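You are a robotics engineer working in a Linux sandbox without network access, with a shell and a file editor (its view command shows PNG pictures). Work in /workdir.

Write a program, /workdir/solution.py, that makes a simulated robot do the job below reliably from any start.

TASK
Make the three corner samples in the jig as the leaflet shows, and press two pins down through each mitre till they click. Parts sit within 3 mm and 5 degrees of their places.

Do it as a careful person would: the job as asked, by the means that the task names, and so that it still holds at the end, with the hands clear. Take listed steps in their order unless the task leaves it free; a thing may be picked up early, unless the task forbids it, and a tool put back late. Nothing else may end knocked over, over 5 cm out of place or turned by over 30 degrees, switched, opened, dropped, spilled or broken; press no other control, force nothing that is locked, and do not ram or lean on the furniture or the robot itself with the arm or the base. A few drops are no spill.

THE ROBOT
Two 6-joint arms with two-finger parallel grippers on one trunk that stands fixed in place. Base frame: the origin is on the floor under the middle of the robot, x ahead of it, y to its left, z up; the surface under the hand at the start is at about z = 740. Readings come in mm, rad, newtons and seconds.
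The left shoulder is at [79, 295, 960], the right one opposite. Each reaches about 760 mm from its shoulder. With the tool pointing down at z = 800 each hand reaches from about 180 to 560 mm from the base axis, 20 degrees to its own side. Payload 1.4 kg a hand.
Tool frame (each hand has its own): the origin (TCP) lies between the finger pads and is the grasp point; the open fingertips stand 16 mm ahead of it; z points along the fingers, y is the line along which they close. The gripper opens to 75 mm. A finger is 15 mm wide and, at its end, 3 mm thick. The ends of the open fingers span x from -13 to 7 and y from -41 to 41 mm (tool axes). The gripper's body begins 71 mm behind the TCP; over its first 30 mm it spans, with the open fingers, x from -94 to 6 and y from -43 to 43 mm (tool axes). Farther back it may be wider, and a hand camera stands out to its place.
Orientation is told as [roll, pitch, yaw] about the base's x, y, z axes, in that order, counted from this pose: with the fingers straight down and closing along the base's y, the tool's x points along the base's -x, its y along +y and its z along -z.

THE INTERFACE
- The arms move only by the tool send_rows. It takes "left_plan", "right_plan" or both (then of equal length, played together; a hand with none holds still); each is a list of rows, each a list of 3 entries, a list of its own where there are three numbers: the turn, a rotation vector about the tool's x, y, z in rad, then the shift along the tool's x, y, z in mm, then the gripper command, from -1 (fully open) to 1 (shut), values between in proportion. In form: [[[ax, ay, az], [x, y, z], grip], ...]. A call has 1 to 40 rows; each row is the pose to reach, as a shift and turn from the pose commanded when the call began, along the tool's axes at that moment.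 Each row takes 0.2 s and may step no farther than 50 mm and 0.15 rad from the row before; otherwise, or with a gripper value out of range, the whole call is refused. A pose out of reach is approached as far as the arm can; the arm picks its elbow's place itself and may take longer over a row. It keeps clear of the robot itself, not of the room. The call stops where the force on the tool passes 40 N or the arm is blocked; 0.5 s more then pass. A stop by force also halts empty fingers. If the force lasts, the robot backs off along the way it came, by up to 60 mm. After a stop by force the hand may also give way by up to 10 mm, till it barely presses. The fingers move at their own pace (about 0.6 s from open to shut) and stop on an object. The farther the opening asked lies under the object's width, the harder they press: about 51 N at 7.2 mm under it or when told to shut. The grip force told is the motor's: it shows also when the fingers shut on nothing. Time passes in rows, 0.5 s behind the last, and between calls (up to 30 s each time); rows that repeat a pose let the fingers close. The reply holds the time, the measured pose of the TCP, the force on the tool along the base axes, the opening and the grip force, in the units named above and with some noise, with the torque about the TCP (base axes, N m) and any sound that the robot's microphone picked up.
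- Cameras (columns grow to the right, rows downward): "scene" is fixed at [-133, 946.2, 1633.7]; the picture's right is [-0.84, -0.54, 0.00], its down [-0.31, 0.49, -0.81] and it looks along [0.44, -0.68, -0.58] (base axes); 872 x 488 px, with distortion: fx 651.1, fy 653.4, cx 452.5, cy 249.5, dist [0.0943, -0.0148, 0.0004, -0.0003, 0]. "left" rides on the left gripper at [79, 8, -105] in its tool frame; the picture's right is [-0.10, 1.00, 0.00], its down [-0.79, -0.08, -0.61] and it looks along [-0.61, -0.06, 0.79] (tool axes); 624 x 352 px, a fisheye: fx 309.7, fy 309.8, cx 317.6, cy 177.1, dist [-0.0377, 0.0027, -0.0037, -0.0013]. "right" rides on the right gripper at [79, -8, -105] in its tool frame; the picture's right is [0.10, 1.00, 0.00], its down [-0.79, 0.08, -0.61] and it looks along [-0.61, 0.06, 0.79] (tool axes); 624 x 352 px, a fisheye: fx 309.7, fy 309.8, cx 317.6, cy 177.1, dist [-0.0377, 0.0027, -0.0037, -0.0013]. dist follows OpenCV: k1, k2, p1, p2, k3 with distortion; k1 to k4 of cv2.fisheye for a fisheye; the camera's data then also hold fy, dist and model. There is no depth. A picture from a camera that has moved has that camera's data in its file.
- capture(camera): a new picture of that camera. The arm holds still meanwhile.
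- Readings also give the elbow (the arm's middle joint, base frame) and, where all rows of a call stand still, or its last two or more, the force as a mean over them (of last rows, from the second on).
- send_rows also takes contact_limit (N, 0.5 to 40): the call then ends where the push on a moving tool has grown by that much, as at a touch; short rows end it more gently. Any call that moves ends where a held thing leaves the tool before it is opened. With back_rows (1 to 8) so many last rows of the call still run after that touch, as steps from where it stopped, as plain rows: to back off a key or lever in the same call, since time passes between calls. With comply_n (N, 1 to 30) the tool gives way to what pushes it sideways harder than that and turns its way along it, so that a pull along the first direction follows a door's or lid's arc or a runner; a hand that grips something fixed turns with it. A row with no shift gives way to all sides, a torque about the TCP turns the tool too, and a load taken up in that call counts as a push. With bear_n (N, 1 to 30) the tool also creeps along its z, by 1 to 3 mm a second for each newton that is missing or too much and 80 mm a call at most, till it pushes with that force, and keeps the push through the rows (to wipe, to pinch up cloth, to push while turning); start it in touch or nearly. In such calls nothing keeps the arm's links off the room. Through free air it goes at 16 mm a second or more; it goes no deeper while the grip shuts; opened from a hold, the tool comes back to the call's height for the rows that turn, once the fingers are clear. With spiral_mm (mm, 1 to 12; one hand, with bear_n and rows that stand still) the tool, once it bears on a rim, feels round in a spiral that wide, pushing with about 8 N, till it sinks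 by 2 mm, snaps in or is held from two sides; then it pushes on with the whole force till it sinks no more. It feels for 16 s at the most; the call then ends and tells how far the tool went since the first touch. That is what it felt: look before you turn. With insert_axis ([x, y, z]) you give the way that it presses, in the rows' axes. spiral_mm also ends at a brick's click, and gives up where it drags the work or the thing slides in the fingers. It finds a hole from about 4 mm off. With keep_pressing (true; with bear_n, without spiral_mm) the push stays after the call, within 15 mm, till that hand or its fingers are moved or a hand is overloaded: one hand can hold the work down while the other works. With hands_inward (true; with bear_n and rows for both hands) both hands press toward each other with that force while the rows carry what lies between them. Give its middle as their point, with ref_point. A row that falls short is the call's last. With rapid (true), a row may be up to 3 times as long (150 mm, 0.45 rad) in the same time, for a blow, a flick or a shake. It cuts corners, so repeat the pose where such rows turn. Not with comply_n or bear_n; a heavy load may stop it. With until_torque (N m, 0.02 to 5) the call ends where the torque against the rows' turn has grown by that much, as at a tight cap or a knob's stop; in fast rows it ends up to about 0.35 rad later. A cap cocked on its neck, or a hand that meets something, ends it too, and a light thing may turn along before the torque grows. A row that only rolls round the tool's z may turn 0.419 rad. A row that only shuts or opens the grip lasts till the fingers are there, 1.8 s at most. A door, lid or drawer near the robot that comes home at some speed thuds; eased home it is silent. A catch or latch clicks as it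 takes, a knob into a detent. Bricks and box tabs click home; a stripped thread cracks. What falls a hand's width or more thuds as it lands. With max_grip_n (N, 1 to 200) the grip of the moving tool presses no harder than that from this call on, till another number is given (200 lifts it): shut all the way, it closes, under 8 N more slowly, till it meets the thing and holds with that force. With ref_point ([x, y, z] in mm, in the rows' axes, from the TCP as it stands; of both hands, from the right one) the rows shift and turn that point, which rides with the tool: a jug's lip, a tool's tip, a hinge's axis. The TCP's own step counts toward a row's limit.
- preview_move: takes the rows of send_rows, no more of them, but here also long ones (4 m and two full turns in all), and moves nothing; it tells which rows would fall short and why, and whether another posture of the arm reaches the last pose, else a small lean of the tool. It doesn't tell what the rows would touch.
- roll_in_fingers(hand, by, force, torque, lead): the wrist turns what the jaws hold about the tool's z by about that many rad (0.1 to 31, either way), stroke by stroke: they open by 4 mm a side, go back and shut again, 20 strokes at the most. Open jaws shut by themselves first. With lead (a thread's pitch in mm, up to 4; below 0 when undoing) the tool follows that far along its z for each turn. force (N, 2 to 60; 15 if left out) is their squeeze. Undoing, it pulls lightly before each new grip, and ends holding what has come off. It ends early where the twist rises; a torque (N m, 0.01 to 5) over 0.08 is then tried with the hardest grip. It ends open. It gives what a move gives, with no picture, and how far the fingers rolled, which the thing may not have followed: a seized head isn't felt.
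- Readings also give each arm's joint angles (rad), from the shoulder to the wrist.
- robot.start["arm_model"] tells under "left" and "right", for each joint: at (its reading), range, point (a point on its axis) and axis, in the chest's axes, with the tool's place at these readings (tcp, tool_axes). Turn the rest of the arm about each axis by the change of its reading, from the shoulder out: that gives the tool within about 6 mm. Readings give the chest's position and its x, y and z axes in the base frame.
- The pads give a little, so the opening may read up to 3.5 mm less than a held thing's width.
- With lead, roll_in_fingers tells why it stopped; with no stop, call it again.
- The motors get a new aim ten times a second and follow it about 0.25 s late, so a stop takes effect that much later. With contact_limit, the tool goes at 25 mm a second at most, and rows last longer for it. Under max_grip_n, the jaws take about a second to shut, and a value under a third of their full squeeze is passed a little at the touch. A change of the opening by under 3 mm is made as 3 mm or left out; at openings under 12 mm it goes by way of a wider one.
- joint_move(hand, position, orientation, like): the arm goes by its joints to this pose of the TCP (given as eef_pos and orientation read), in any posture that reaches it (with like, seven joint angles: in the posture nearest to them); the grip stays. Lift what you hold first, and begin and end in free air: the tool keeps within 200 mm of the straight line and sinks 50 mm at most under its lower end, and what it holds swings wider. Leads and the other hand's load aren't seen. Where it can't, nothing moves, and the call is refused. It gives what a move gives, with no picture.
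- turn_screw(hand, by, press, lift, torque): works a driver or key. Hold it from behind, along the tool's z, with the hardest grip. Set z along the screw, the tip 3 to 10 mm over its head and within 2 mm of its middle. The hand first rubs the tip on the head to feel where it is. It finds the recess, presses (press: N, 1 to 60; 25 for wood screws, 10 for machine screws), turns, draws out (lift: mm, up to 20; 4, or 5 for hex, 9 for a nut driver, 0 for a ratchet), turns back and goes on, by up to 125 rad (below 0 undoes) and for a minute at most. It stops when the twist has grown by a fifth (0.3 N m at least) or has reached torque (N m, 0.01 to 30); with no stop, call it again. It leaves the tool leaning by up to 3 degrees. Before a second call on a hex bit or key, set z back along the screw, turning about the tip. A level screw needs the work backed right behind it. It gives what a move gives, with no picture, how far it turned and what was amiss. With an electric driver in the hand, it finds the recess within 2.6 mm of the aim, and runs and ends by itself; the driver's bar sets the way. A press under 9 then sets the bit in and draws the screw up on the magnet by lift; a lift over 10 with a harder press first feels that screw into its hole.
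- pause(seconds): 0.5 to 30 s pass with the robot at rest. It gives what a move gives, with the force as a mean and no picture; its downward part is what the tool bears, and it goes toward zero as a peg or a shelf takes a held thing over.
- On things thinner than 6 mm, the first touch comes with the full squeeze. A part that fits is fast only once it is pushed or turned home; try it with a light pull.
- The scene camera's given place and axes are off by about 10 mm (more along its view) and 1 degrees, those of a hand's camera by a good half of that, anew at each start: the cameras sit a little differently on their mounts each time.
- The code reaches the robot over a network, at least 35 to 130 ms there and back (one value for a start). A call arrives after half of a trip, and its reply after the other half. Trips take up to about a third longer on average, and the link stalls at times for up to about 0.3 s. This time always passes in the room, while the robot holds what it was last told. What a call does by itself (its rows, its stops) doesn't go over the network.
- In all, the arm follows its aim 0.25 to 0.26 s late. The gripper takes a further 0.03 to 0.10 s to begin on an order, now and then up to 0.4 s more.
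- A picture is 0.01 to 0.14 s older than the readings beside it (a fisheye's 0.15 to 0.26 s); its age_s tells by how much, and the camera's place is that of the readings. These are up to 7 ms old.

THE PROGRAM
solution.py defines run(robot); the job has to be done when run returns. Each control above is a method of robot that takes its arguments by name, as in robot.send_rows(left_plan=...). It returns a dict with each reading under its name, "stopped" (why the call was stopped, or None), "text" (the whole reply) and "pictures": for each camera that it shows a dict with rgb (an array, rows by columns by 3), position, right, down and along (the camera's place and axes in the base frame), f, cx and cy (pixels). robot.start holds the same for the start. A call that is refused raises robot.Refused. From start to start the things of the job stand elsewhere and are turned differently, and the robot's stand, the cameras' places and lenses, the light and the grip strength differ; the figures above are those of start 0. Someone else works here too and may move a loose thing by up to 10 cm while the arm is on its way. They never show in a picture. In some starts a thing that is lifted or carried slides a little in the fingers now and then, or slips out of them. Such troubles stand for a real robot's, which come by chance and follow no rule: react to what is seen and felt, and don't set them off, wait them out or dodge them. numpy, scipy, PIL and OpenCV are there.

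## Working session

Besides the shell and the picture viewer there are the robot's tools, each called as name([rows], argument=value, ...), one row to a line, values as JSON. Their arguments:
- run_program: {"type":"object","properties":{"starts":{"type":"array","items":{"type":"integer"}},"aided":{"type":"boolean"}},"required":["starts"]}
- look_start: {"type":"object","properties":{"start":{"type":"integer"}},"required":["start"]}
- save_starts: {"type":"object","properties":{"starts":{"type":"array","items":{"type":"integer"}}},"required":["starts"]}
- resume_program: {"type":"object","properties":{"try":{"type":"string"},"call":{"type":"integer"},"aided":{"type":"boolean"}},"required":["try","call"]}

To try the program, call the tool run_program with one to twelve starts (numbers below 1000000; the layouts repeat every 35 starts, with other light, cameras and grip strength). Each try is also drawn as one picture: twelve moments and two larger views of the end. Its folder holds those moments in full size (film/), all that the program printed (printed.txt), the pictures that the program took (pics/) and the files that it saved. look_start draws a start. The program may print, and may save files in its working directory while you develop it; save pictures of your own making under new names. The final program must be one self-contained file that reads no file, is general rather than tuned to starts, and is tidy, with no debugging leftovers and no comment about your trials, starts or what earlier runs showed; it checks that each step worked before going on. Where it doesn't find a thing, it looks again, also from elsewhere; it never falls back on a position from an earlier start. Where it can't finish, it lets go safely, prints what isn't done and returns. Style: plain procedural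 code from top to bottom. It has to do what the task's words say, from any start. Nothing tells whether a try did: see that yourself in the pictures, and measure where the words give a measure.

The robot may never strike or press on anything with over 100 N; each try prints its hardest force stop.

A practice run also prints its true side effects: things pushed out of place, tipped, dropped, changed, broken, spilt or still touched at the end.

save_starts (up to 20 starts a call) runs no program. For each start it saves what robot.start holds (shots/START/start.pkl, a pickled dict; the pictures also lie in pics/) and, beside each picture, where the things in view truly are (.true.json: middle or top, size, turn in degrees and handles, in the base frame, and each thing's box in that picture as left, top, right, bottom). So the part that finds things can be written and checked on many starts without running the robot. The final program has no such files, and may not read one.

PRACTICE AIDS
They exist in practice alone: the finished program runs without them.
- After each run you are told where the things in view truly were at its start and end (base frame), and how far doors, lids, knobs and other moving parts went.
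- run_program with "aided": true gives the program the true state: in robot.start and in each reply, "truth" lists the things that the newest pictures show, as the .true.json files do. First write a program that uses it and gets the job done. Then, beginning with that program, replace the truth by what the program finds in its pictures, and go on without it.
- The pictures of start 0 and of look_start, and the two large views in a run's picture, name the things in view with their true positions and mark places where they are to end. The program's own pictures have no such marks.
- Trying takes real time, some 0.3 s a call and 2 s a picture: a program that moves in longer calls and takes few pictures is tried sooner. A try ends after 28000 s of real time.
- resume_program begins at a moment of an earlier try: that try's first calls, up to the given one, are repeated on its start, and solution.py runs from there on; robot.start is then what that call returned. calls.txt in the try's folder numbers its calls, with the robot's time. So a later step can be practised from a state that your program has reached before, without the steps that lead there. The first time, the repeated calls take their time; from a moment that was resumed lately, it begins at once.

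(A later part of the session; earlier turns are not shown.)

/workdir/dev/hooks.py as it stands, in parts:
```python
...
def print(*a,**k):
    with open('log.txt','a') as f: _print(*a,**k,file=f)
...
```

run_program(starts=[383,366,362,364,357,353,385,389,390,393,396,398], aided=true)

```text
start 383: the program ran to its end; ended at 1574 s after 1463 calls; force stops 0; side effects: none; picture: runs/046_start383/film.png
truly, at the start (base frame, mm): upright sample leg middle [489.0, 226.0, 799.0], turned 162.0 degrees; lying sample leg middle [328.0, -400.0, 764.0], turned 158.0 degrees; upright sample leg middle [350.0, 289.0, 799.0], turned -107.0 degrees; lying sample leg middle [353.0, -154.0, 764.0], turned 142.0 degrees; upright sample leg middle [441.0, 175.0, 799.0], turned -20.0 degrees; lying sample leg middle [637.0, -324.0, 764.0], turned -125.0 degrees; corner sample job board middle [480.0, -32.0, 757.0], turned -90.0 degrees; pinning jig middle [540.0, -32.0, 798.0], turned -90.0 degrees
truly, at the end (base frame, mm): upright sample leg middle [540.0, 128.0, 811.0], turned -90.0 degrees; lying sample leg middle [541.0, 92.0, 846.0], turned -90.0 degrees; upright sample leg middle [541.0, 2.0, 811.0], turned -91.0 degrees; lying sample leg middle [541.0, -33.0, 846.0], turned -91.0 degrees; upright sample leg middle [540.0, -122.0, 811.0], turned -90.0 degrees; lying sample leg middle [540.0, -158.0, 846.0], turned -90.0 degrees; corner pin middle [519.0, -35.0, 762.0], turned -7.0 degrees
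seated [1, 1, 1, 1, 1, 1] pinned 5 t 1574 pics 375 cpu 134 real 3295

start 366: the program ran to its end; ended at 1297 s after 1095 calls; force stops 0; side effects: none; picture: runs/046_start366/film.png
truly, at the start (base frame, mm): upright sample leg middle [369.0, 300.0, 799.0], turned -95.0 degrees; lying sample leg middle [688.0, -293.0, 764.0], turned -78.0 degrees; upright sample leg middle [544.0, 346.0, 799.0], turned 12.0 degrees; lying sample leg middle [524.0, -210.0, 764.0], turned -5.0 degrees; upright sample leg middle [633.0, 457.0, 799.0], turned -119.0 degrees; lying sample leg middle [396.0, 166.0, 764.0], turned 71.0 degrees; corner sample job board middle [530.0, 68.0, 757.0], turned -90.0 degrees; pinning jig middle [590.0, 68.0, 798.0], turned -90.0 degrees
truly, at the end (base frame, mm): upright sample leg middle [590.0, 228.0, 811.0], turned -90.0 degrees; lying sample leg middle [590.0, 193.0, 846.0], turned -90.0 degrees; upright sample leg middle [590.0, 103.0, 811.0], turned -90.0 degrees; lying sample leg middle [590.0, 68.0, 846.0], turned -90.0 degrees; upright sample leg middle [590.0, -22.0, 811.0], turned -90.0 degrees; lying sample leg middle [590.0, -57.0, 846.0], turned -90.0 degrees
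seated [1, 1, 1, 1, 1, 1] pinned 6 t 1297 pics 286 cpu 116 real 2903

start 362: the program ran to its end; ended at 1971 s after 1614 calls; force stops 0; side effects: none; picture: runs/046_start362/film.png
truly, at the start (base frame, mm): upright sample leg middle [538.0, 242.0, 799.0], turned -17.0 degrees; lying sample leg middle [709.0, -327.0, 764.0], turned -77.0 degrees; upright sample leg middle [568.0, 84.0, 799.0], turned 64.0 degrees; lying sample leg middle [444.0, -26.0, 764.0], turned 179.0 degrees; upright sample leg middle [428.0, 106.0, 799.0], turned -90.0 degrees; lying sample leg middle [552.0, -224.0, 764.0], turned -84.0 degrees; corner sample job board middle [580.0, -32.0, 757.0], turned -90.0 degrees; keepsake button middle [433.0, 488.0, 750.0], turned -90.0 degrees; pinning jig middle [640.0, -32.0, 798.0], turned -90.0 degrees
truly, at the end (base frame, mm): upright sample leg middle [607.0, 128.0, 811.0], turned -92.0 degrees; lying sample leg middle [607.0, 93.0, 846.0], turned -92.0 degrees; upright sample leg middle [605.0, 3.0, 811.0], turned -91.0 degrees; lying sample leg middle [605.0, -32.0, 846.0], turned -91.0 degrees; upright sample leg middle [603.0, -121.0, 811.0], turned -91.0 degrees; lying sample leg middle [603.0, -157.0, 846.0], turned -91.0 degrees; keepsake button middle [433.0, 488.0, 750.0], turned -90.0 degrees; peg holder middle [433.0, 548.0, 744.0], turned -90.0 degrees; keepsake plate middle [433.0, 588.0, 750.0], turned -90.0 degrees
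seated [1, 1, 1, 1, 1, 1] pinned 5 t 1971 pics 385 cpu 200 real 4152

start 364: the program ran to its end; ended at 2301 s after 1328 calls; force stops 0; side effects: sample pin is still touched; picture: runs/046_start364/film.png
truly, at the start (base frame, mm): upright sample leg middle [527.0, 347.0, 799.0], turned 3.0 degrees; lying sample leg middle [466.0, 84.0, 764.0], turned 57.0 degrees; upright sample leg middle [730.0, 470.0, 799.0], turned -141.0 degrees; lying sample leg middle [534.0, -309.0, 764.0], turned 88.0 degrees; upright sample leg middle [581.0, 398.0, 799.0], turned 38.0 degrees; lying sample leg middle [509.0, -130.0, 764.0], turned -89.0 degrees; corner sample job board middle [580.0, 68.0, 757.0], turned -90.0 degrees; pinning jig middle [640.0, 68.0, 798.0], turned -90.0 degrees
truly, at the end (base frame, mm): upright sample leg middle [600.0, 229.0, 811.0], turned -89.0 degrees; lying sample leg middle [601.0, 194.0, 846.0], turned -89.0 degrees; upright sample leg middle [601.0, 104.0, 811.0], turned -90.0 degrees; lying sample leg middle [489.0, -308.0, 762.0], turned 88.0 degrees; upright sample leg middle [602.0, -20.0, 811.0], turned -90.0 degrees; lying sample leg middle [602.0, -55.0, 846.0], turned -89.0 degrees; corner pin middle [387.0, 211.0, 795.0], turned -86.0 degrees; corner sample job board middle [542.0, 69.0, 757.0], turned -90.0 degrees; pinning jig middle [601.0, 70.0, 798.0], turned -90.0 degrees; keepsake button middle [433.0, 588.0, 750.0], turned -90.0 degrees; peg holder middle [433.0, 648.0, 744.0], turned -90.0 degrees
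TIME CAP
seated [1, 1, 1, 1, 0, 1] pinned 1 t 2301 pics 303 cpu 656 real 4467

start 357: the program ran to its end; ended at 1379 s after 1205 calls; force stops 0; side effects: none; picture: runs/046_start357/film.png
truly, at the start (base frame, mm): upright sample leg middle [397.0, 283.0, 799.0], turned -172.0 degrees; lying sample leg middle [628.0, -58.0, 764.0], turned 101.0 degrees; upright sample leg middle [615.0, 188.0, 799.0], turned 90.0 degrees; lying sample leg middle [350.0, -57.0, 764.0], turned 138.0 degrees; upright sample leg middle [638.0, 142.0, 799.0], turned 116.0 degrees; lying sample leg middle [345.0, -266.0, 764.0], turned 104.0 degrees; corner sample job board middle [480.0, 18.0, 757.0], turned -90.0 degrees; pinning jig middle [540.0, 18.0, 798.0], turned -90.0 degrees; keepsake button middle [333.0, 538.0, 750.0], turned -90.0 degrees; peg holder middle [333.0, 598.0, 744.0], turned -90.0 degrees
truly, at the end (base frame, mm): upright sample leg middle [540.0, 178.0, 811.0], turned -90.0 degrees; lying sample leg middle [540.0, 143.0, 846.0], turned -90.0 degrees; upright sample leg middle [540.0, 53.0, 811.0], turned -90.0 degrees; lying sample leg middle [540.0, 17.0, 846.0], turned -90.0 degrees; upright sample leg middle [540.0, -72.0, 811.0], turned -90.0 degrees; lying sample leg middle [540.0, -107.0, 846.0], turned -90.0 degrees; keepsake button middle [333.0, 538.0, 750.0], turned -90.0 degrees; peg holder middle [333.0, 598.0, 744.0], turned -90.0 degrees; keepsake plate middle [333.0, 638.0, 750.0], turned -90.0 degrees
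seated [1, 1, 1, 1, 1, 1] pinned 6 t 1378 pics 315 cpu 158 real 3369

start 353: the program ran to its end; ended at 1305 s after 1185 calls; force stops 0; side effects: none; picture: runs/046_start353/film.png
truly, at the start (base frame, mm): upright sample leg middle [438.0, 243.0, 799.0], turned 161.0 degrees; lying sample leg middle [399.0, -464.0, 764.0], turned 98.0 degrees; upright sample leg middle [680.0, 213.0, 799.0], turned -102.0 degrees; lying sample leg middle [376.0, -330.0, 764.0], turned -33.0 degrees; upright sample leg middle [562.0, 206.0, 799.0], turned 130.0 degrees; lying sample leg middle [527.0, -373.0, 764.0], turned 148.0 degrees; corner sample job board middle [530.0, -132.0, 757.0], turned -90.0 degrees; pinning jig middle [590.0, -132.0, 798.0], turned -90.0 degrees; keepsake button middle [383.0, 388.0, 750.0], turned -90.0 degrees
truly, at the end (base frame, mm): upright sample leg middle [590.0, 28.0, 811.0], turned -91.0 degrees; lying sample leg middle [590.0, -7.0, 846.0], turned -90.0 degrees; upright sample leg middle [590.0, -97.0, 811.0], turned -90.0 degrees; lying sample leg middle [590.0, -132.0, 846.0], turned -90.0 degrees; upright sample leg middle [590.0, -222.0, 811.0], turned -90.0 degrees; lying sample leg middle [590.0, -257.0, 846.0], turned -90.0 degrees; keepsake plate middle [383.0, 488.0, 750.0], turned -90.0 degrees; keepsake button middle [383.0, 388.0, 750.0], turned -90.0 degrees; peg holder middle [383.0, 448.0, 744.0], turned -90.0 degrees
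seated [1, 1, 1, 1, 1, 1] pinned 6 t 1305 pics 295 cpu 108 real 2836

start 385: the program ran to its end; ended at 2199 s after 1745 calls; force stops 0; side effects: none; picture: runs/046_start385/film.png
truly, at the start (base frame, mm): upright sample leg middle [331.0, 398.0, 799.0], turned -60.0 degrees; lying sample leg middle [460.0, -174.0, 764.0], turned 11.0 degrees; upright sample leg middle [381.0, 197.0, 799.0], turned -26.0 degrees; lying sample leg middle [555.0, -337.0, 764.0], turned 21.0 degrees; upright sample leg middle [633.0, 330.0, 799.0], turned -51.0 degrees; lying sample leg middle [343.0, -95.0, 764.0], turned -7.0 degrees; corner sample job board middle [480.0, 68.0, 757.0], turned -90.0 degrees; pinning jig middle [540.0, 68.0, 798.0], turned -90.0 degrees
truly, at the end (base frame, mm): upright sample leg middle [541.0, 228.0, 811.0], turned -90.0 degrees; lying sample leg middle [541.0, 192.0, 846.0], turned -90.0 degrees; upright sample leg middle [542.0, 103.0, 811.0], turned -90.0 degrees; lying sample leg middle [542.0, 67.0, 846.0], turned -90.0 degrees; upright sample leg middle [541.0, -22.0, 811.0], turned -90.0 degrees; lying sample leg middle [541.0, -57.0, 846.0], turned -90.0 degrees; keepsake button middle [333.0, 588.0, 750.0], turned -90.0 degrees; peg holder middle [333.0, 648.0, 744.0], turned -90.0 degrees
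seated [1, 1, 1, 1, 1, 1] pinned 5 t 2199 pics 480 cpu 273 real 4961

start 389: the program ran to its end; ended at 1218 s after 1003 calls; force stops 0; side effects: none; picture: runs/046_start389/film.png
truly, at the start (base frame, mm): upright sample leg middle [690.0, 340.0, 799.0], turned -32.0 degrees; lying sample leg middle [674.0, -303.0, 764.0], turned 57.0 degrees; upright sample leg middle [432.0, 244.0, 799.0], turned 105.0 degrees; lying sample leg middle [393.0, 124.0, 764.0], turned 49.0 degrees; upright sample leg middle [445.0, 485.0, 799.0], turned 111.0 degrees; lying sample leg middle [680.0, -184.0, 764.0], turned -98.0 degrees; corner sample job board middle [530.0, 68.0, 757.0], turned -90.0 degrees; pinning jig middle [590.0, 68.0, 798.0], turned -90.0 degrees; keepsake button middle [383.0, 588.0, 750.0], turned -90.0 degrees
truly, at the end (base frame, mm): upright sample leg middle [589.0, 228.0, 811.0], turned -90.0 degrees; lying sample leg middle [589.0, 193.0, 846.0], turned -90.0 degrees; upright sample leg middle [590.0, 103.0, 811.0], turned -91.0 degrees; lying sample leg middle [590.0, 67.0, 846.0], turned -90.0 degrees; upright sample leg middle [589.0, -22.0, 811.0], turned -90.0 degrees; lying sample leg middle [590.0, -57.0, 846.0], turned -90.0 degrees; corner pin middle [589.0, 236.0, 850.0], turned -80.0 degrees; keepsake button middle [383.0, 588.0, 750.0], turned -90.0 degrees; peg holder middle [383.0, 648.0, 744.0], turned -90.0 degrees
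seated [1, 1, 1, 1, 1, 1] pinned 6 t 1218 pics 267 cpu 124 real 2820

start 390: the program ran to its end; ended at 1040 s after 897 calls; force stops 0; side effects: none; picture: runs/046_start390/film.png
truly, at the start (base frame, mm): upright sample leg middle [391.0, 330.0, 799.0], turned -85.0 degrees; lying sample leg middle [287.0, -26.0, 764.0], turned 120.0 degrees; upright sample leg middle [267.0, 296.0, 799.0], turned 176.0 degrees; lying sample leg middle [280.0, 125.0, 764.0], turned 142.0 degrees; upright sample leg middle [330.0, 487.0, 799.0], turned -54.0 degrees; lying sample leg middle [297.0, -124.0, 764.0], turned -6.0 degrees; corner sample job board middle [430.0, 68.0, 757.0], turned -90.0 degrees; pinning jig middle [490.0, 68.0, 798.0], turned -90.0 degrees; keepsake button middle [283.0, 588.0, 750.0], turned -90.0 degrees; peg holder middle [283.0, 648.0, 744.0], turned -90.0 degrees; keepsake plate middle [283.0, 688.0, 750.0], turned -90.0 degrees
truly, at the end (base frame, mm): upright sample leg middle [489.0, 228.0, 811.0], turned -90.0 degrees; lying sample leg middle [490.0, 193.0, 846.0], turned -90.0 degrees; upright sample leg middle [490.0, 103.0, 811.0], turned -90.0 degrees; lying sample leg middle [490.0, 68.0, 846.0], turned -90.0 degrees; upright sample leg middle [490.0, -22.0, 811.0], turned -90.0 degrees; lying sample leg middle [490.0, -57.0, 846.0], turned -90.0 degrees; corner pin middle [489.0, 236.0, 849.0], turned -92.0 degrees; corner pin middle [490.0, 102.0, 849.0], turned -75.0 degrees; corner pin middle [490.0, -14.0, 849.0], turned -89.0 degrees; keepsake button middle [283.0, 588.0, 750.0], turned -90.0 degrees; peg holder middle [283.0, 648.0, 744.0], turned -90.0 degrees; keepsake plate middle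 [283.0, 688.0, 750.0], turned -90.0 degrees
seated [1, 1, 1, 1, 1, 1] pinned 6 t 1040 pics 271 cpu 87 real 2459

start 393: the program ran to its end; ended at 1105 s after 990 calls; force stops 0; side effects: none; picture: runs/046_start393/film.png
truly, at the start (base frame, mm): upright sample leg middle [360.0, 413.0, 799.0], turned -13.0 degrees; lying sample leg middle [327.0, -280.0, 764.0], turned -106.0 degrees; upright sample leg middle [457.0, 240.0, 799.0], turned 117.0 degrees; lying sample leg middle [447.0, -306.0, 764.0], turned -53.0 degrees; upright sample leg middle [453.0, 307.0, 799.0], turned 81.0 degrees; lying sample leg middle [584.0, -174.0, 758.0], turned 31.0 degrees; corner sample job board middle [480.0, 68.0, 757.0], turned -90.0 degrees; pinning jig middle [540.0, 68.0, 798.0], turned -90.0 degrees
truly, at the end (base frame, mm): upright sample leg middle [540.0, 228.0, 811.0], turned -91.0 degrees; lying sample leg middle [540.0, 193.0, 846.0], turned -90.0 degrees; upright sample leg middle [540.0, 103.0, 811.0], turned -90.0 degrees; lying sample leg middle [540.0, 68.0, 846.0], turned -90.0 degrees; upright sample leg middle [540.0, -22.0, 811.0], turned -90.0 degrees; lying sample leg middle [540.0, -57.0, 846.0], turned -91.0 degrees; corner pin middle [540.0, 236.0, 851.0], turned -74.0 degrees
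seated [1, 1, 1, 1, 1, 1] pinned 6 t 1105 pics 285 cpu 103 real 2592

start 396: the program ran to its end; ended at 2311 s after 2212 calls; force stops 0; side effects: none; picture: runs/046_start396/film.png
truly, at the start (base frame, mm): upright sample leg middle [464.0, 343.0, 799.0], turned 99.0 degrees; lying sample leg middle [695.0, -407.0, 764.0], turned 126.0 degrees; upright sample leg middle [681.0, 368.0, 799.0], turned -108.0 degrees; lying sample leg middle [408.0, -239.0, 764.0], turned -96.0 degrees; upright sample leg middle [398.0, 195.0, 799.0], turned 106.0 degrees; lying sample leg middle [406.0, -97.0, 764.0], turned 78.0 degrees; corner sample job board middle [530.0, -32.0, 757.0], turned -90.0 degrees; pinning jig middle [590.0, -32.0, 798.0], turned -90.0 degrees; keepsake button middle [383.0, 488.0, 750.0], turned -90.0 degrees
truly, at the end (base frame, mm): upright sample leg middle [589.0, 127.0, 811.0], turned -90.0 degrees; lying sample leg middle [589.0, 92.0, 846.0], turned -90.0 degrees; upright sample leg middle [590.0, 2.0, 811.0], turned -90.0 degrees; lying sample leg middle [589.0, -33.0, 846.0], turned -91.0 degrees; upright sample leg middle [590.0, -122.0, 811.0], turned -90.0 degrees; lying sample leg middle [589.0, -157.0, 846.0], turned -90.0 degrees; corner pin middle [470.0, 68.0, 761.0], turned -90.0 degrees; corner pin middle [470.0, 28.0, 761.0], turned -90.0 degrees; corner sample job board middle [530.0, -32.0, 757.0], turned -90.0 degrees; pinning jig middle [589.0, -32.0, 798.0], turned -90.0 degrees; leaflet middle [855.0, -119.0, 873.0], turned -94.0 degrees
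TIME CAP
seated [1, 1, 1, 1, 1, 1] pinned 1 t 2311 pics 604 cpu 199 real 5008

start 398: the program ran to its end; ended at 1984 s after 1479 calls; force stops 0; side effects: none; picture: runs/046_start398/film.png
truly, at the start (base frame, mm): upright sample leg middle [355.0, 168.0, 790.0], turned 72.0 degrees; lying sample leg middle [338.0, -374.0, 749.0], turned -125.0 degrees; upright sample leg middle [540.0, 55.0, 799.0], turned 115.0 degrees; lying sample leg middle [396.0, -118.0, 764.0], turned 133.0 degrees; upright sample leg middle [485.0, 62.0, 799.0], turned 95.0 degrees; lying sample leg middle [591.0, -413.0, 764.0], turned 16.0 degrees; corner sample job board middle [530.0, -182.0, 757.0], turned -90.0 degrees; pinning jig middle [590.0, -182.0, 798.0], turned -90.0 degrees; keepsake button middle [383.0, 338.0, 750.0], turned -90.0 degrees; peg holder middle [383.0, 398.0, 744.0], turned -90.0 degrees
truly, at the end (base frame, mm): upright sample leg middle [591.0, -22.0, 811.0], turned -90.0 degrees; lying sample leg middle [591.0, -57.0, 846.0], turned -90.0 degrees; upright sample leg middle [591.0, -147.0, 811.0], turned -90.0 degrees; lying sample leg middle [591.0, -182.0, 846.0], turned -91.0 degrees; upright sample leg middle [591.0, -272.0, 811.0], turned -90.0 degrees; lying sample leg middle [591.0, -307.0, 846.0], turned -91.0 degrees; peg holder middle [383.0, 398.0, 744.0], turned -90.0 degrees; keepsake button middle [383.0, 338.0, 750.0], turned -90.0 degrees
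seated [1, 1, 1, 1, 1, 1] pinned 5 t 1984 pics 395 cpu 268 real 4084
```

```bash
cd /workdir; cat > pl2.py <<'E'
import sys,re,glob
# T take, i tip seen, ? unseen, f feel, x aim failed, d dip, s sink, G/g! guided or not, A pushed, p/P press, [L] lost, [D] laid down, r regrip, N no plan, W stood
for d in sorted(glob.glob('/workdir/runs/'+sys.argv[1]+'*')):
    out=d[-3:]; on=False
    for l in open(d+'/log.txt'):
        w=l.split()
        if not w: continue
        c=''
        if w[0]=='pin': on=True; c=' '
        if not on: continue
        if w[0]=='take': c='T'
        elif w[0]=='tip': c='i' if float(w[-1])>16 else '?'
        elif w[0]=='aimed' and w[1]=='X': c='x'
        elif w[0] in('dip','sink','feel'): c=w[0][0]*(out[-1]!=w[0][0])
        elif w[0]=='guided': c='G' if float(w[1])<5.5 else 'g!'
        elif w[0]=='after': c='A'
        elif w[0]=='pressed': c='P' if w[2]=='True' else 'p'
        elif w[0]=='PIN': c='[L]'
        elif w[0]=='LAY': c='[D]'
        elif w[0]=='shut': c='r'
        elif w[0]=='swung': c='W'
        elif w[0]=='fallen' and l.strip().endswith('None'): c='N'
        elif w[0]=='STOP': c='!'
        elif w[0]=='FORCED': c='[F]'
        out+=c
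    print(out)
E
python pl2.py 046; grep -h guided runs/046*/log.txt | awk '{print $2}' | sort -n | tr '\n' ' '
```

```text
353 TididsGAdP TidsGAdP TidididsGAdP TidsGAdP TidididsGAdP TididsGAdP
357 TidididsGAdP TidididsGAdP TididsGAdP TididsGAdP TidsGAdP TididsGAdP
362 TidsGAdP Tid!d[L]TN TididididixidsGAxpdP TidsGAdP TidsGAdpdpdP TidsididsGAdP
364 TidididsGAdP Tixixididsifidididididixid
366 TididsGAdP TidsGAdP TidsGAdP TididsGAdP TididsGAdP TidsGAdP
383 TididsGAdP TididsGAdP TididsGAdP TidsGAdP TididsGAdpdpdpdpdpdpdpdpdpdp[L]TrN TidsGAdP
385 TididsGAdP TidididididididsGAdP TidsGAdP TidsGAdpdpdpdpdpdpdpdpdpdp[L]TN TidsGAdP TidsGAdP
389 TidsGAdP TidsGAdP TidididsGAdP TidsGAdP TidsGAdP TidsGAdP
390 TidsGAdP TidsGAdP TidsGAdP TidsGAdP TidsGAdP TididididididsGAdP
393 TidsGAdP TidsGAdP TididsGAdP TidsGAdP TidsGAdP TididsGAdP
396 Tids????![L]rWifidididsGAdP Tids????[D][L]rWixfixidsGAdpdpdpdpdpdpdpdpdpdp[L]TrWifidididsifididsiWifidsifiWifidiWif????W????[D][L]r
398 TidsGAdP TidsGAdpdP TidsGAdpdpdpdpdpdpdpdpdpdp[L]TN TidsGAdP TidsGAdP TidididsGAdP
1.0 1.2 1.2 1.2 1.4 1.5 1.5 1.5 1.6 1.6 1.7 1.7 1.7 1.8 1.8 1.8 1.8 1.8 1.9 1.9 1.9 1.9 1.9 1.9 2.0 2.0 2.0 2.0 2.1 2.1 2.1 2.1 2.2 2.2 2.3 2.3 2.3 2.3 2.3 2.3 2.3 2.3 2.3 2.3 2.4 2.4 2.5 2.5 2.5 2.6 2.6 2.6 2.7 2.7 2.8 2.8 2.8 2.9 2.9 3.1 3.1 3.4 
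```

```bash
cd /workdir; cat > pv <<'E'
#!/bin/bash
# pv run_start pinNo [filter] : a pin's log
awk -v k=$2 '/^pin/{n++} n==k' runs/$1/log.txt | sed -E 's/ +/ /g; s/\[ /[/g; s/ \]/]/g; s/([0-9]\.[0-9])[0-9]+/\1/g; s/^ //' | grep -v "^hole${3:+\|$3}" | awk '/^sink/{s=$0; next} {if(s)print s; s=""; print}' | cut -c1-${W:-120}
E
chmod +x pv; ./pv 046_start383 5 | sed -n '8,34p'; echo; ./pv 046_start385 4 | sed -n '6,26p'; echo; ./pv 046_start398 3 | sed -n '6,26p'
```

```text
dip 219 [1.2 -0.6 0.0] [0. 0. 3.8] | [1.6 -1. 25.] t0
dip 220 [1.3 -0.6 -0.0] [-1.5 1.5 3.4] | [2.6 -1. 25.] t0
head 222 -0.7 0.6
tip 222 [-2.2 -0.3] 31
ready True False [1.8 -0. 11.8] [11.9 0.2 34.7] lean 0.0 room 6.3 | err [0.9 -0.3 0.1] t18 est t15
aimed 5 228 [-0.1 0.5] | [-3.4 2. 34.] t31
held | err [4.4 -3. -3.1] t31 est t2
dip 229 [-1.4 0.4 -7.8] [0. 0.1 0.3] | 
sink 0 [-7.2 1.9 6.4] [-2.1 0.6 0.8] | 
guided 1.9 [-4.6 -0.7 10.3] | 
push 4 [-6.3 0.4 6.4] [0.4 -1. 5.4] 2.5 | 
after 235 7.4 | 
aimed 1 237 [0.1 0.0] | 
dip 238 [-2.2 1.2 3.9] [-1.4 1.5 -0.9] | 
push 4 [-3.0 1.9 0.9] [-1.1 0.7 3.9] 0.0 | 
push 8 [-3.0 2.0 0.7] [-2. 0. 6.7] 0.0 | 
push 12 [-3.1 2.0 0.6] [-1.6 1.6 12.7] 0.0 | 
push 16 [-3.0 2.1 0.4] [-1.2 0.6 17.1] 0.0 | 
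pressed 242 False | 
aimed 1 244 [-0.0 0.2] | 
dip 245 [-1.7 0.9 6.1] [1.7 -1.6 0.6] | 
push 4 [-3.9 2.6 0.9] [-2.6 0.8 3.3] 0.0 | 
push 8 [-4.0 2.7 0.6] [0.1 -0.8 8.7] 0.0 | 
push 12 [-4.2 2.8 0.5] [-1.6 0.4 11.9] 0.0 | 
pressed 248 False | 
aimed 7 256 [-0.1 0.1] | 
dip 257 [-1.2 0.6 3.5] [-1.9 0.8 -0.5] | 

aimed 6 245 [0.0 0.5] | [1.6 0. 29.] t3
held | err [-0.4 0.5 -0.3] t3 est t3
dip 246 [-1.1 -1.0 -4.0] [0.6 -0.3 0.8] | [0.6 0. 21.] t3
sink 5 [-0.7 1.0 12.1] [-3.3 -0.7 1.8] | [0.6 1. 12.] t1
guided 2.3 [-0.6 -0.2 11.9] | [0.6 -1. 12.] t1
push 4 [-1.3 -0.1 10.4] [-1.5 -0.9 3.2] 2.5 | [-0.4 -1. 11.] t1 
push 8 [-1.2 -0.1 8.5] [-3.6 -1.5 6.8] 2.5 | [-0.4 -1. 9.] t1 
push 12 [-1.2 -0.2 7.6] [-0.5 0.3 12.] 2.5 | [-0.4 -1. 8.] t1 
push 16 [-1.4 -0.0 6.1] [0.6 0.6 16.9] 2.5 | [-0.4 0. 6.] t1 
after 260 7.1 | [-0.4 0. 6.] t1
aimed 6 267 [0.6 0.5] | [0.6 0. 6.] t0
dip 268 [-1.2 -0.5 7.5] [-3.6 -2.3 0.6] | [0.6 0. 6.] t0
push 4 [-0.7 -0.4 7.3] [1.8 0.3 5.8] 0.0 | [1.6 0. 6.] t0 
push 8 [-1.7 -0.9 3.8] [-1.5 -0.2 6.8] 0.0 | [0.6 0. 3.] t1 
push 12 [-2.1 -0.8 2.0] [-1.3 -0.1 10.1] 0.0 | [-0.4 0. 1.] t1 
push 16 [-2.1 -0.7 1.8] [-0.1 0.5 16.3] 0.0 | [-0.4 0. 1.] t1 
push 20 [-2.2 -0.6 1.7] [-0.8 -0.8 19.6] 0.0 | [-0.4 0. 1.] t1 
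push 24 [-2.2 -0.4 1.6] [1.5 1. 25.9] 0.0 | [-0.4 0. 1.] t1 
pressed 274 False | [-0.4 0. 1.] t1
aimed 1 276 [-0.0 0.0] | [0.6 0. 1.] t0
dip 277 [-2.2 -0.7 4.1] [-1.5 -1.5 -0.5] | [0.6 0. 1.] t0

aimed 1 177 [-0.1 -0.1] | [1.6 1. 31.] t2
held | err [-0.4 -0.3 0.1] t2 est t1
dip 178 [-0.5 -0.3 -2.0] [-2.6 -1.3 -0.5] | [0.6 0. 22.] t3
dip 179 [-1.1 -0.6 -6.3] [-1.8 -0.4 0.4] | [-0.4 0. 18.] t4
sink 6 [2.1 0.4 13.4] [2. 0.5 2.7] | [2.6 1. 17.] t13
guided 3.1 [1.4 -0.7 15.] | [2.6 0. 18.] t13
push 4 [1.1 -0.0 13.2] [-2.2 -1.9 3.] 2.6 | [1.6 1. 16.] t13 
push 8 [1.4 0.0 12.4] [-1.9 -0.5 8.] 2.6 | [2.6 1. 16.] t14 
push 12 [1.8 0.1 12.2] [-0.9 -0.1 11.9] 2.6 | [2.6 1. 16.] t15 
push 16 [3.6 -0.4 11.3] [-0.6 -0.7 16.5] 2.6 | [2.6 1. 15.] t16 
after 194 12.3 | [2.6 1. 15.] t16
aimed 3 198 [-0.1 -0.1] | [1.6 1. 18.] t17
dip 199 [0.4 0.2 14.2] [0.1 1.2 -0.2] | [2.6 2. 18.] t21
dip 200 [0.4 0.2 12.0] [0.6 0.6 0.5] | [4.6 2. 18.] t26
push 4 [-6.9 -3.4 1.0] [0.8 0.4 3.8] 0.0 | 
push 8 [-7.0 -3.4 0.8] [-0.3 -1. 6.9] 0.0 | 
push 12 [-7.0 -3.4 0.6] [-1.9 0.3 11.7] 0.0 | 
push 16 [-7.1 -3.3 0.4] [-0.6 -0.7 16.6] 0.0 | 
pressed 204 False | 
aimed 1 206 [0.2 0.2] | [1.6 1. 18.] t19
dip 207 [-3.0 -1.7 10.0] [0.8 0.5 0.1] | [-0.4 2. 19.] t15
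```

```bash
cd /workdir; awk '/^pin/{n++} n==3' runs/046_start398/log.txt | grep sink | sed -E 's/ +/ /g' | cut -c1-90; echo; ./pv 046_start396 1 | head -24; echo;  ./pv 046_start396 2 | head -16; echo; W=220 ./pv 046_start362 2 | head -16; tail -3 runs/046_start385/calls.txt; grep -h "push" runs/046_start385/log.txt | grep -i "[a-z][a-z][a-z] [a-z][a-z][a-z]" | cut -c60-250
```

```text
 sink 0 [-0.15 0.13 16.79] [1. 0.4 1.7] | [ 0.6 0. 17. ] t3
 sink 1 [-0.1 -0.75 16.75] [1. 1.6 2.5] | [ 0.6 0. 17. ] t2
 sink 2 [ 0.42 -0.6 16.72] [-2.4 -1.3 3.3] | [ 0.6 0. 17. ] t3
 sink 3 [ 0.66 -0.19 16.74] [ 0.2 -1.1 2.2] | [ 0.6 0. 17. ] t4
 sink 4 [ 0.65 -0.23 16.69] [1.5 0. 3. ] | [ 0.6 0. 17. ] t4
 sink 5 [ 2.01 -0.17 13.96] [-1.7 -0.9 2.9] | [ 2.6 1. 17. ] t12
 sink 6 [ 2.17 0.48 13.41] [2. 0.5 2.7] | [ 2.6 1. 17. ] t13

pin ('red', 0) ('right', array([0.5 , 0.1, 0.3])) t 565 
take -60.0 gap 2.6 [1.4 0.3 10.7]
head 78 -1.5 0.8
tip 78 [-2.7 -0.3] 37
ready True False [0.9 -0. 10.4] [11.2 0.3 33.1] lean 0.0 room 7.9 | err [0.3 -0.1 0.6] t19 est t17
aimed 4 83 [-0.0 0.2] | [0.6 0. 31.] t2
held | err [-0. -0.8 -3.5] t2 est t1
dip 84 [-1.9 -0.9 -4.4] [-4. -0.9 -1.5] | [0.6 -1. 20.] t0
sink 23 [-0.7 -0.6 17.3] [-4. -1. 3.3] | [0.6 -1. 17.] t2
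head 111 -2.5 0.5
tip 111 [9.7 4.9] 1
head 112 -0.7 0.4
tip 112 [2.4 -7.1] 1
head 113 -0.7 0.5
tip 113 [-13.3 -7.6] 2
head 114 -0.7 0.4
tip 114 [-7.1 -2.3] 2
STOP right stopped in row 6 (right hand): the held thing left the tool; the commanded pose is now the measured one stopp
PIN LOST [-128.4 -90.8 63.5] 
seek 45 117 0.8 [-119.3 -83.9 1.9] [-0.5 -0.8 -0.0] | true [-127. -95. 1.] t87 d [0.9 0.6 0.2] along -1.0 est t87
refit 119 0.8 [-119. -83.7 1.8] [-0.5 -0.8 -0.0] 1.0 0.4 0.2 | true [-127. -95. 1.] t87 d [1.1 0.8 0.5] along -1.3 est t
fallen (array([-119.2, -84.1, 1.8]), array([-0.5, -0.8, -0.0])) (0.5, array([0.3 , 0. , 13.8]), array([-0., -0., -1.]), 
refit 120 0.9 [-119.5 -84.2 2.9] [-0.5 -0.8 -0.0] 0.5 0.7 0.0 | true [-127. -95. 1.] t87 d [0.6 0.3 1.1] along -0.7 est 
aimed 1 122 [0.0 -0.1] | 

pin ('grey', 0) ('left', array([0.6 , -0.3, -0.5])) t 917 
take 20.0 gap 2.6 [1.4 -0.4 12.0]
head 184 -0.2 0.7
tip 184 [-0.5 0.9] 35
ready True False [1.9 0. 11.9] [15.3 -0.4 33.0] lean 0.0 room 6.3 | err [-0. 0.2 0.5] t24 est t24
aimed 4 189 [0.3 0.1] | [-2.4 0. 22.] t2
held | err [2.5 -0.3 5.5] t2 est t2
dip 190 [-0.7 0.4 -8.2] [-2.2 2. 1.] | [-1.4 0. 17.] t2
sink 23 [2.0 0.8 16.8] [-2.6 0.3 0.7] | [0.6 0. 17.] t4
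head 217 -1.2 0.3
tip 217 [-13.7 -6.0] 5
head 218 -1.0 0.3
tip 218 [-13.7 -5.5] 6
head 219 -0.7 0.3
tip 219 [-13.7 -5.8] 16
head 220 -0.7 0.3

pin ('grey', 0) ('left', array([0.7 , -0.2, -0.4])) t 961 
take 20.0 gap 2.4 [1.4 -0.1 11.9]
head 148 -0.7 0.2
tip 148 [-1.7 -0.0] 34
ready True False [1.3 0. 11.7] [16.1 -0.0 31.8] lean 0.0 room 6.9 |
aimed 6 155 [0.2 0.3] | 
held |
dip 156 [-1.7 0.7 -1.1] [-0.9 0.1 1.7] | 
STOP left stopped in row 4 (left hand): the held thing left the tool; the commanded pose is now the measured one stopped in row 4 (left hand): the held thing left the tool; the commanded pose is now the measured one [53.
dip 157 [-2.7 1.3 -7.1] [0.9 -0.2 0.2] | 
PIN LOST [57.6 43.7 130.0] 
take 42.0 gap 14.0 [1.6 -0.0 10.3]
seek 45 165 0.5 [111.4 42.2 0.5] [0.6 0.8 0.0] | true [23. -82. 101.] t0 d [95.9 134.2 -99.8] along 158.7 est t93
refit 167 0.5 [111.9 42.2 0.5] [0.5 0.8 0.0] 24.5 0.0 0.1 | true [23. -82. 101.] t0 d [96.1 134.4 -99.8] along 159.0 est t93
seek 70 169 0.5 [111.6 42.1 0.5] [0.5 0.8 0.0] | unseen
refit 171 0.5 [111.9 42.0 0.5] [0.5 0.8 0.0] 24.5 0.0 0.1 | true [-95. 62. 12.] t3 d [214.1 -9.7 -10.8] along 113.4 est t93
1743 2192.4 s send_rows
1744 2197.9 s send_rows
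1745 2198.7 s joint_move
```

```bash
cd /workdir; cat > t126.py <<'E'
import sys,re,glob,numpy as np
def vecs(l): return [np.array(v.split(),float) for v in re.findall(r'\[([-\d.e\s]*)\]',l)]
for d in sorted(glob.glob('/workdir/runs/'+sys.argv[1]+'*')):
    for blk in re.split(r'\npin ',open(d+'/log.txt').read())[1:]:
        L=[l.strip() for l in blk.split('\n')]; name=''.join(re.search(r"'(\w)\w*', (\d)",L[0]).groups()); out=[]
        for l in L:
            if l.startswith('sink'):
                if l.split()[1]=='0': out.append('')
                out[-1]+=' %.0f'%vecs(l)[0][2]
            if l.startswith('after'): break
            if l.startswith('push'): out[-1]+=' p%.0f'%vecs(l)[0][2]
        f=lambda s:re.sub(r'( \d+)\1{2,}\b',lambda m:m.group(1)+'x%d'%(len(m.group(0))//len(m.group(1))),s)
        print(d[-3:]*(name=='r0'),name,' ;'.join(map(f,out)),end=' |')
    print()
E
python t126.py 046; python ov.py 8 4 285,130,350,260 plain 046_start396:78,111,112,114,184,217,219,220
```

```text
353 r0  17 16 11 p10 p9 p6 | g0  16x4 15 10 p9 p8 p6 | b0  17 12 p10 p9 p7 | r1  17x3 12 p10 p9 p6 | g1  14 12 p10 p8 p8 | b1  17 14 10 p10 p9 p9 p8 |
357 r0  17x6 16 14 11 p10 p9 p9 | g0  16 16 15 10 p10 p9 p7 | b0  16 14 12 p10 p9 p7 | r1  17 17 16 12 p10 p10 p7 | g1  15 13 p11 p9 p8 p7 | b1  16x5 13 p12 p11 p9 p7 |
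362 r0  16x10 15 10 p10 p8 p6 | g0  | b0  17 16x3 13 p10 p9 p9 p8 | r1  16 15 11 p9 p9 p7 p7 | g1  16 13 p9 p8 p8 | b1  24x4 ; 16 14 11 p10 p9 p8 p8 |
364 r0  17 13 p10 p9 p7 | b0  23x4 |
366 r0  16x5 10 p10 p9 p8 | g0  16 16 12 p11 p9 p8 p6 | b0  18 16 16 10 p7 | r1  16x7 15 13 p10 p9 p8 p6 | g1  15 9 p9 p9 p6 | b1  16x12 13 p13 p7 |
383 r0  17 17 16 16 15 11 p11 p9 p7 | g0  17 17 14 11 p10 p9 p8 | b0  16x4 12 p10 p10 p6 | r1  16x4 14 11 p10 p9 p8 p7 | g1  6 p6 | b1  16 14 11 p10 p10 p8 p8 |
385 r0  17 17 16x8 13 p10 p9 p7 | g0  16 16 12 p9 p8 p8 p8 | b0  16x3 10 p10 p8 p6 | r1  17x3 16 16 12 p10 p9 p8 p6 | g1  16x12 15 14 10 p10 p9 p8 p6 | b1  16 16 15x6 14x7 12 p12 p12 p11 p6 |
389 r0  16x4 18 16 10 p9 p8 p6 | g0  16x3 12 p10 p9 p8 p6 | b0  16x4 15 12 p10 p9 p8 p8 | r1  16x8 13 p9 p9 p7 | g1  16 15 12 p10 p9 p7 | b1  16x4 15 14 13 p11 p9 p9 p6 |
390 r0  16x12 11 p10 p8 p6 | g0  16x10 12 p10 p10 p8 p6 | b0  16 16 15 14 12 p11 p9 p8 p6 | r1  17 17 16 14 13 p10 p9 p8 p6 | g1  18 13 p11 p10 p9 p5 | b1  16 15 13 p13 p10 p9 p5 |
393 r0  16x9 10 p10 p8 p7 | g0  17 16x7 15x7 9 p8 p8 p7 p5 | b0  17x3 16 13 p12 p9 p5 | r1  16x13 15 10 p10 p8 p6 | g1  17 16 16 12 p10 p9 p8 p6 | b1  16 14 10 p9 p8 p8 p6 |
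396 r0  19 18x11 17 18 18 17x9 ; 16 13 p10 p9 p8 p6 | g0  17x6 18 17 16x3 17 17 16 17x3 16x6 17 ; 20 21 20x3 19 19 18 18 17 2 p2 |
398 r0  17 16 14 13 p11 p9 p8 p8 | g0  23 23 20 16 15 14 8 p8 p7 p7 | b0  17x5 14 13 p13 p12 p12 p11 | r1  16x6 11 p10 p8 p7 | g1  16x4 15 14 12 p12 p9 p7 p7 | b1  14 12 p11 p9 p8 p8 |
```

View /workdir/tmp/o.png

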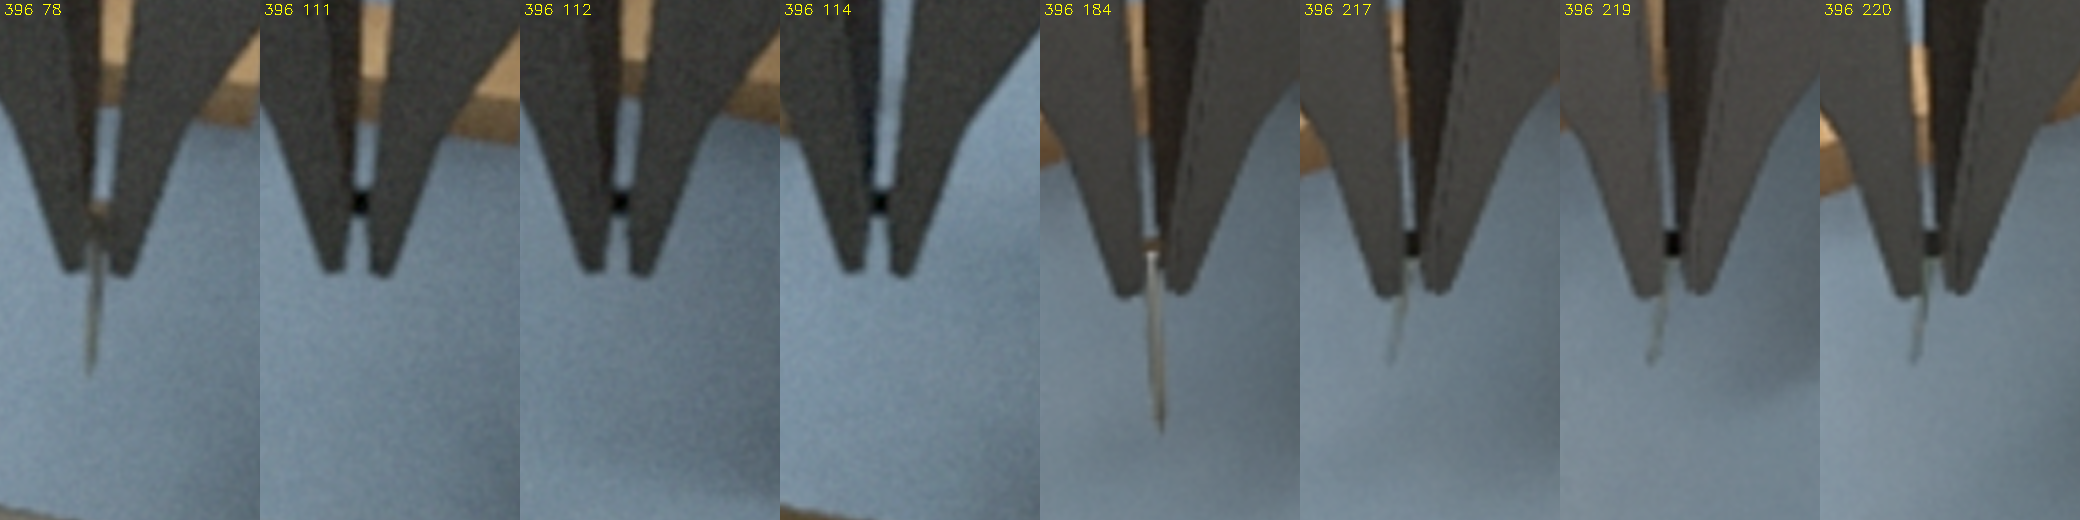

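```bash
cd /workdir; cat > t127.py <<'E'
import sys,re,glob,numpy as np
def vecs(l): return [np.array(v.split(),float) for v in re.findall(r'\[([-\d.e\s]*)\]',l)]
for f in sorted(glob.glob('/workdir/runs/0[234]*/log.txt')):
    L=[l.strip() for l in open(f)]; i=0
    while i<len(L):
        if L[i].startswith('push') and vecs(L[i]):
            j=i
            while j<len(L) and L[j].startswith('push'): j+=1
            try:
                zs=[(l.split()[1],vecs(l)[0][2],re.search(r' t(\d+)',l)) for l in L[i:j]]
                if 14<zs[0][1]<19: print(f[14:27],' '.join('%s:%.1f%s'%(a,z,'t'+t.group(1) if t else '') for a,z,t in zs)[:120])
            except Exception: pass
            i=j
        i+=1
E
python t127.py | head -40; ./pv 046_start364 2 'head\|ready\|tip' | head -40
```

```text
pin ('black', 0) ('left', array([0.4 , -0.3, -0.1])) t 1734 
take 100.0 gap 2.5 [1.8 0.2 11.7]
aimed X 190 [0, 0]
aimed X 201 [0, 0]
aimed 8 211 [-0.2 0.1] | 
held |
dip 212 [-1.0 0.0 -0.5] [-3.7 0.5 1.4] | 
dip 213 [-0.5 0.0 -1.2] [-1.1 0.2 3.3] | 
aimed 9 225 [-0.0 0.0] | 
held |
dip 226 [1.2 0.3 -1.3] [-1.5 0. 0.5] | 
dip 227 [2.2 0.7 -2.0] [2.8 0.8 2.7] | 
sink 3 [0.8 0.8 22.7] [3.3 -0.5 2.5] | 
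aimed 4 239 [0.4 -0.2] | 
feel 240 [0.1 0.5 -0.0] |
feel 241 [0.2 0.5 -0.1] |
aimed 3 247 [-0.4 0.0] | 
held |
dip 248 [2.3 1.6 -0.0] [0.2 -0.1 0.] | 
dip 249 [2.9 2.5 -1.1] [2. -0.4 3.1] | 
dip 250 [3.7 2.6 -1.2] [2.3 -0.7 5.2] | 
aimed 2 255 [0.0 -0.1] | 
held |
dip 256 [1.0 0.4 -0.0] [-3.9 1.3 0.9] | 
dip 257 [1.6 0.5 -0.0] [1.6 0.2 4.7] | 
aimed 4 264 [0.3 -0.1] | 
held |
dip 265 [0.9 1.3 0.1] [-5. 1.1 0.9] | 
dip 266 [2.1 1.3 -0.2] [-4.6 0.6 0.5] | 
aimed 4 273 [-0.4 0.0] | 
held |
dip 274 [-1.0 1.1 -0.1] [1.9 -0.6 4.4] | 
dip 275 [-0.8 1.1 -0.1] [1.6 -0.8 4.8] | 
aimed 2 280 [-0.2 0.3] | 
held |
dip 281 [0.4 1.7 -0.1] [1.4 -0.5 3.8] | 
dip 282 [0.5 1.7 -0.0] [1.6 0.8 3.8] | 
aimed X 294 [0, 0]
aimed 4 300 [-0.1 -0.0] | 
held |
```

```bash
cd /workdir; ./lg 046_start364 150 | head -70; grep -h "push" runs/046_start389/log.txt | grep -i snap | head -2 | cut -c60-300; grep -c "" runs/046_start385/printed.txt
```

```text
 found 1 14 missing [('upright', 'red')]
 found 1 16 missing []
draw 1.1666668346622213 left [-59.7 2.77 19.16] [0. -0.3 -0.96]
 pull 4.0 3.014791261292544 [-3. 0.5 -0.7 -0.2 4.9 -0. ] [8. -1.8 0.2]
 pull 4.0 3.007125955470066 [-3. 0.5 -0.3 -3.2 -0.5 1.8] [11.9 -2.5 2.5]
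 pull 5.5 3.8176732130205906 [-3.9 0.3 -0.9 -5.2 -3.3 2.7] [7.8 -1.3 0. ]
 pull 7.0 4.654053157963922 [-4.7 -0. -0.9 -7.2 -3. 3.1] [11. -2.1 -0.2]
 pull 8.5 5.3174320570284905 [-5.4 -0.4 -0.9 -8.1 -4.3 2.9] [11.4 -0.8 0.2]
 pull 10.0 6.89107783160194 [-6.9 -0.2 -1.1 -8. -0.7 2.1] [11.6 0. 0.1]
 pull 11.5 9.71074838397579 [-9.7 -0.1 -1.3 -8.3 4.8 0.4] [12.8 -0.7 0.9]
 pull 11.5 14.752944243424544 [-14.6 0.1 -0.9 -4.9 13.7 -3.2] [13.3 -0.2 2.6]
 pull 10.5 22.594181303273324 [-22.3 1.3 -1.1 0.8 24.5 -9.2] [8.9 -1. 2.7]
 pull 9.5 28.19142395662356 [-28. 1.1 -0.8 -6.2 18.5 -5.1] [8.6 -1.9 2.8]
 pull 8.5 29.03442246036706 [-28.9 0.9 -0.7 -11.4 9.2 -3. ] [14. -1.3 0.5]
 pull 10.0 31.414042078729032 [-31.3 1.2 -1.1 -12. 9.1 -1.1] [11.4 -0.6 1.1]
 pull 10.0 31.74443301246705 [-31.6 1.1 -1. -12.3 8.9 -0.5] [13.9 -1. 0.7]
 pull 11.5 35.92184759971716 [-35.8 1.4 -1.3 -11.1 11.9 -1.1] [11.6 1.6 0.5]
 pull 11.5 43.27723244782124 [-43. 0.4 -1.2 -6.2 24.7 3.6] [8.4 0.5 3.3]
 moved [2.1 2. 0. 0. 0. 5.5] [548.52 48.15 749. ]
 moved [-0.2 0.1 0. 0. 0. -0. ] [550.7 50.09 749. ]
upright red t 221 left n2 c8.6 w18 skew0.0 from [-2. 328. 61.] [0.14 0.11 -0.98] to [-123. 122. 61.] [0.15 -0.09 -0.98] rest
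 leg 20 0.64 62 [0.3 0.1 -0. 0.9 -2.9 11.3]
 leg 21 0.57 89 [0.1 0.6 -0.3 0.7 1.9 46.4]
 gap 17.2 [-0.7 -0.3 -1.5 -1.8 3.6 -1.3]
 open | true [-221 212 -12] y60 t0 JIG [-37 2 0] 0
 rests 24 0.65 93 [0. 0.9 1.1 0.4 -0.7 32.1]
upright red t 249 right n1 c5.5 w30 skew0.0 from [-123. 117. 69.] [0.3 0.57 -0.77] to [56. -90. 111.] [0.64 0. -0.77] seat0.6
 leg 25 0.50 145 [-0.3 0.6 -0.5 -2.4 3.4 -43.2]
 leg 26 0.55 119 [0.7 0.8 -0.2 0.3 2.5 -2.7]
 gap 29.0 [1.1 1.1 0.2 -1.2 -7.7 0.9]
 foot [2.1 0.43 40.88] [0.3 0.4 3.1] | true [-38 2 42] y0 t1 JIG [-37 2 0] 0
 foot [0.23 -0.62 35.51] [2.7 2.1 -0.5] | true [-39 2 36] y0 t1 JIG [-38 2 0] 0
 open | true [-37 1 0] y0 t0 JIG [-38 2 0] 0
 sits 32 [0.44 0.17 0.15 0.16 0.14 0.14 0.14 0.1 0.1 ] [1 0 0 0 0 0 0 0 0] [0.1 -0.7 -0.3 -3.7 4.3 2.8] | true [-37 1 0] y0 t0 JIG [-38 2 0] 0
upright grey t 300 left n2 c9.6 w18 skew0.0 from [146. 397. 57.] [0.59 0.49 -0.64] to [-126. 180. 57.] [0.77 -0. -0.64] rest
 leg 33 0.54 96 [0.6 -0.6 0.4 2.9 0.4 7.2]
 leg 34 0.50 105 [-0.3 -0.2 0.1 0.5 -3.4 -0.3]
 gap 17.0 [0.4 -1. 0.1 0.3 1.8 -2.4]
 open | true [-217 145 -12] y270 t0 JIG [-38 2 0] 0
 rests 37 0.66 133 [-0.3 0.5 -0.9 2.1 6.6 -0.8]
upright grey t 336 left n1 c5.3 w30 skew0.0 from [-119. 187. 70.] [-0. -0.5 -0.87] to [53. 35. 112.] [0.5 0. -0.87] seat0.6
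 leg 38 0.44 133 [1.6 -0.2 -0.1 -3.2 1.3 7.7]
 leg 39 0.44 124 [0.1 -0. 0. -2.6 0.9 -2.9]
 gap 29.2 [0.7 0.8 0.4 0.1 -1.5 3.1]
 foot [-0.86 0.9 44.72] [-4. 1.4 4.1] | true [-40 2 43] y-1 t5 JIG [-38 2 0] 0
 foot [-3.73 0.58 38.21] [-4.4 1.3 -0.1] | true [-42 2 36] y-1 t4 JIG [-38 2 0] 0
 open | true [-38 1 0] y0 t0 JIG [-38 2 0] 0
 sits 45 [0.4 0.18 0.16 0.16 0.16 0.15 0.15 0.17 0.14] [1 0 0 0 0 0 0 0 0] [0.1 -0.3 0.2 -0.6 3.5 -4.8] | true [-38 1 0] y0 t0 JIG [-38 2 0] 0
upright black t 376 left n1 c5.2 w30 skew0.0 from [-52. 272. 70.] [-0.02 0.5 -0.87] to [53. 160. 112.] [0.5 0. -0.87] seat0.6
 leg 46 0.49 130 [0.4 -0.5 -0.2 3.6 -1.4 -0. ]
 leg 47 0.53 119 [0.1 0.4 -0.1 -3.3 0.1 4.8]
 gap 29.4 [-0.8 0.4 -0.4 -0.6 2.7 0.2]
 foot [0.85 0.38 41.29] [-1.4 -0.7 5.4] | true [-38 2 42] y0 t0 JIG [-38 2 0] 0
 foot [-1.9 -0.35 32.13] [2.2 0.5 1.1] | true [-40 2 32] y0 t1 JIG [-39 2 0] 0
 open | true [-40 2 0] y0 t0 JIG [-39 2 0] 0
 sits 53 [0.56 0.26 0.25 0.23 0.22 0.2 0.19 0.13 0.14] [1 0 0 0 0 0 0 0 0] [0.1 0.1 -0.4 -5.7 2.1 -6.1] | true [-40 2 0] y0 t0 JIG [-39 2 0] 0
lying red t 413 right n1 c7.2 w18 skew0.0 from [-71. -204. 34.] [-0. 0.5 -0.87] to [56. -131. 121.] [0.12 0.5 -0.86] seat1.7
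 leg 54 0.06 94 [4.1 3.4 -0. -0.2 0.6 13.2]
 found 1 58 missing []
lying red t 468 left n2 c19.6 w30 skew0.0 from [-48. -181. 20.] [0.01 -0.64 -0.77] to [-120. 131. 67.] [-0. -0.77 -0.64] rest
 leg 59 0.33 155 [-0.2 0.4 -0.3 3.5 2.3 -2.6]
 leg 60 0.25 108 [-0.1 0.1 0.1 -4. 1.3 1.5]
 gap 29.4 [-0.9 0.8 -0. 12.4 7. 2. ]
 open | true [-219 245 -47] y264 t90 JIG [-39 2 0] 0
 rests 63 0.37 155 [0.3 -0.6 -1.6 -3.5 -6.5 -3.5]
lying red t 527 left n1 c14.0 w18 skew0.0 from [-139. 119. 86.] [0.87 -0. -0.5 ] to [55. -89. 122.] [0.17 -0.5 -0.85] seat5.2
 leg 64 0.76 120 [-0.7 0.4 -0.2 -0.2 -2.9 -2.9]
 leg 65 0.71 123 [0.1 -0. 0. 0.9 0.1 -8.9]
 gap 17.2 [-0. -0.1 0. 0.2 1.5 -4.8]
 down tilt 11 lift 6.8 [0.24 1.03 1.93] [2.5 0.1 0.9] | true [-39 2 7] y0 t11 JIG [-39 2 0] 0
   1. ] t1 heard: snap
 0.   1. ] t1 heard: snap
1
```

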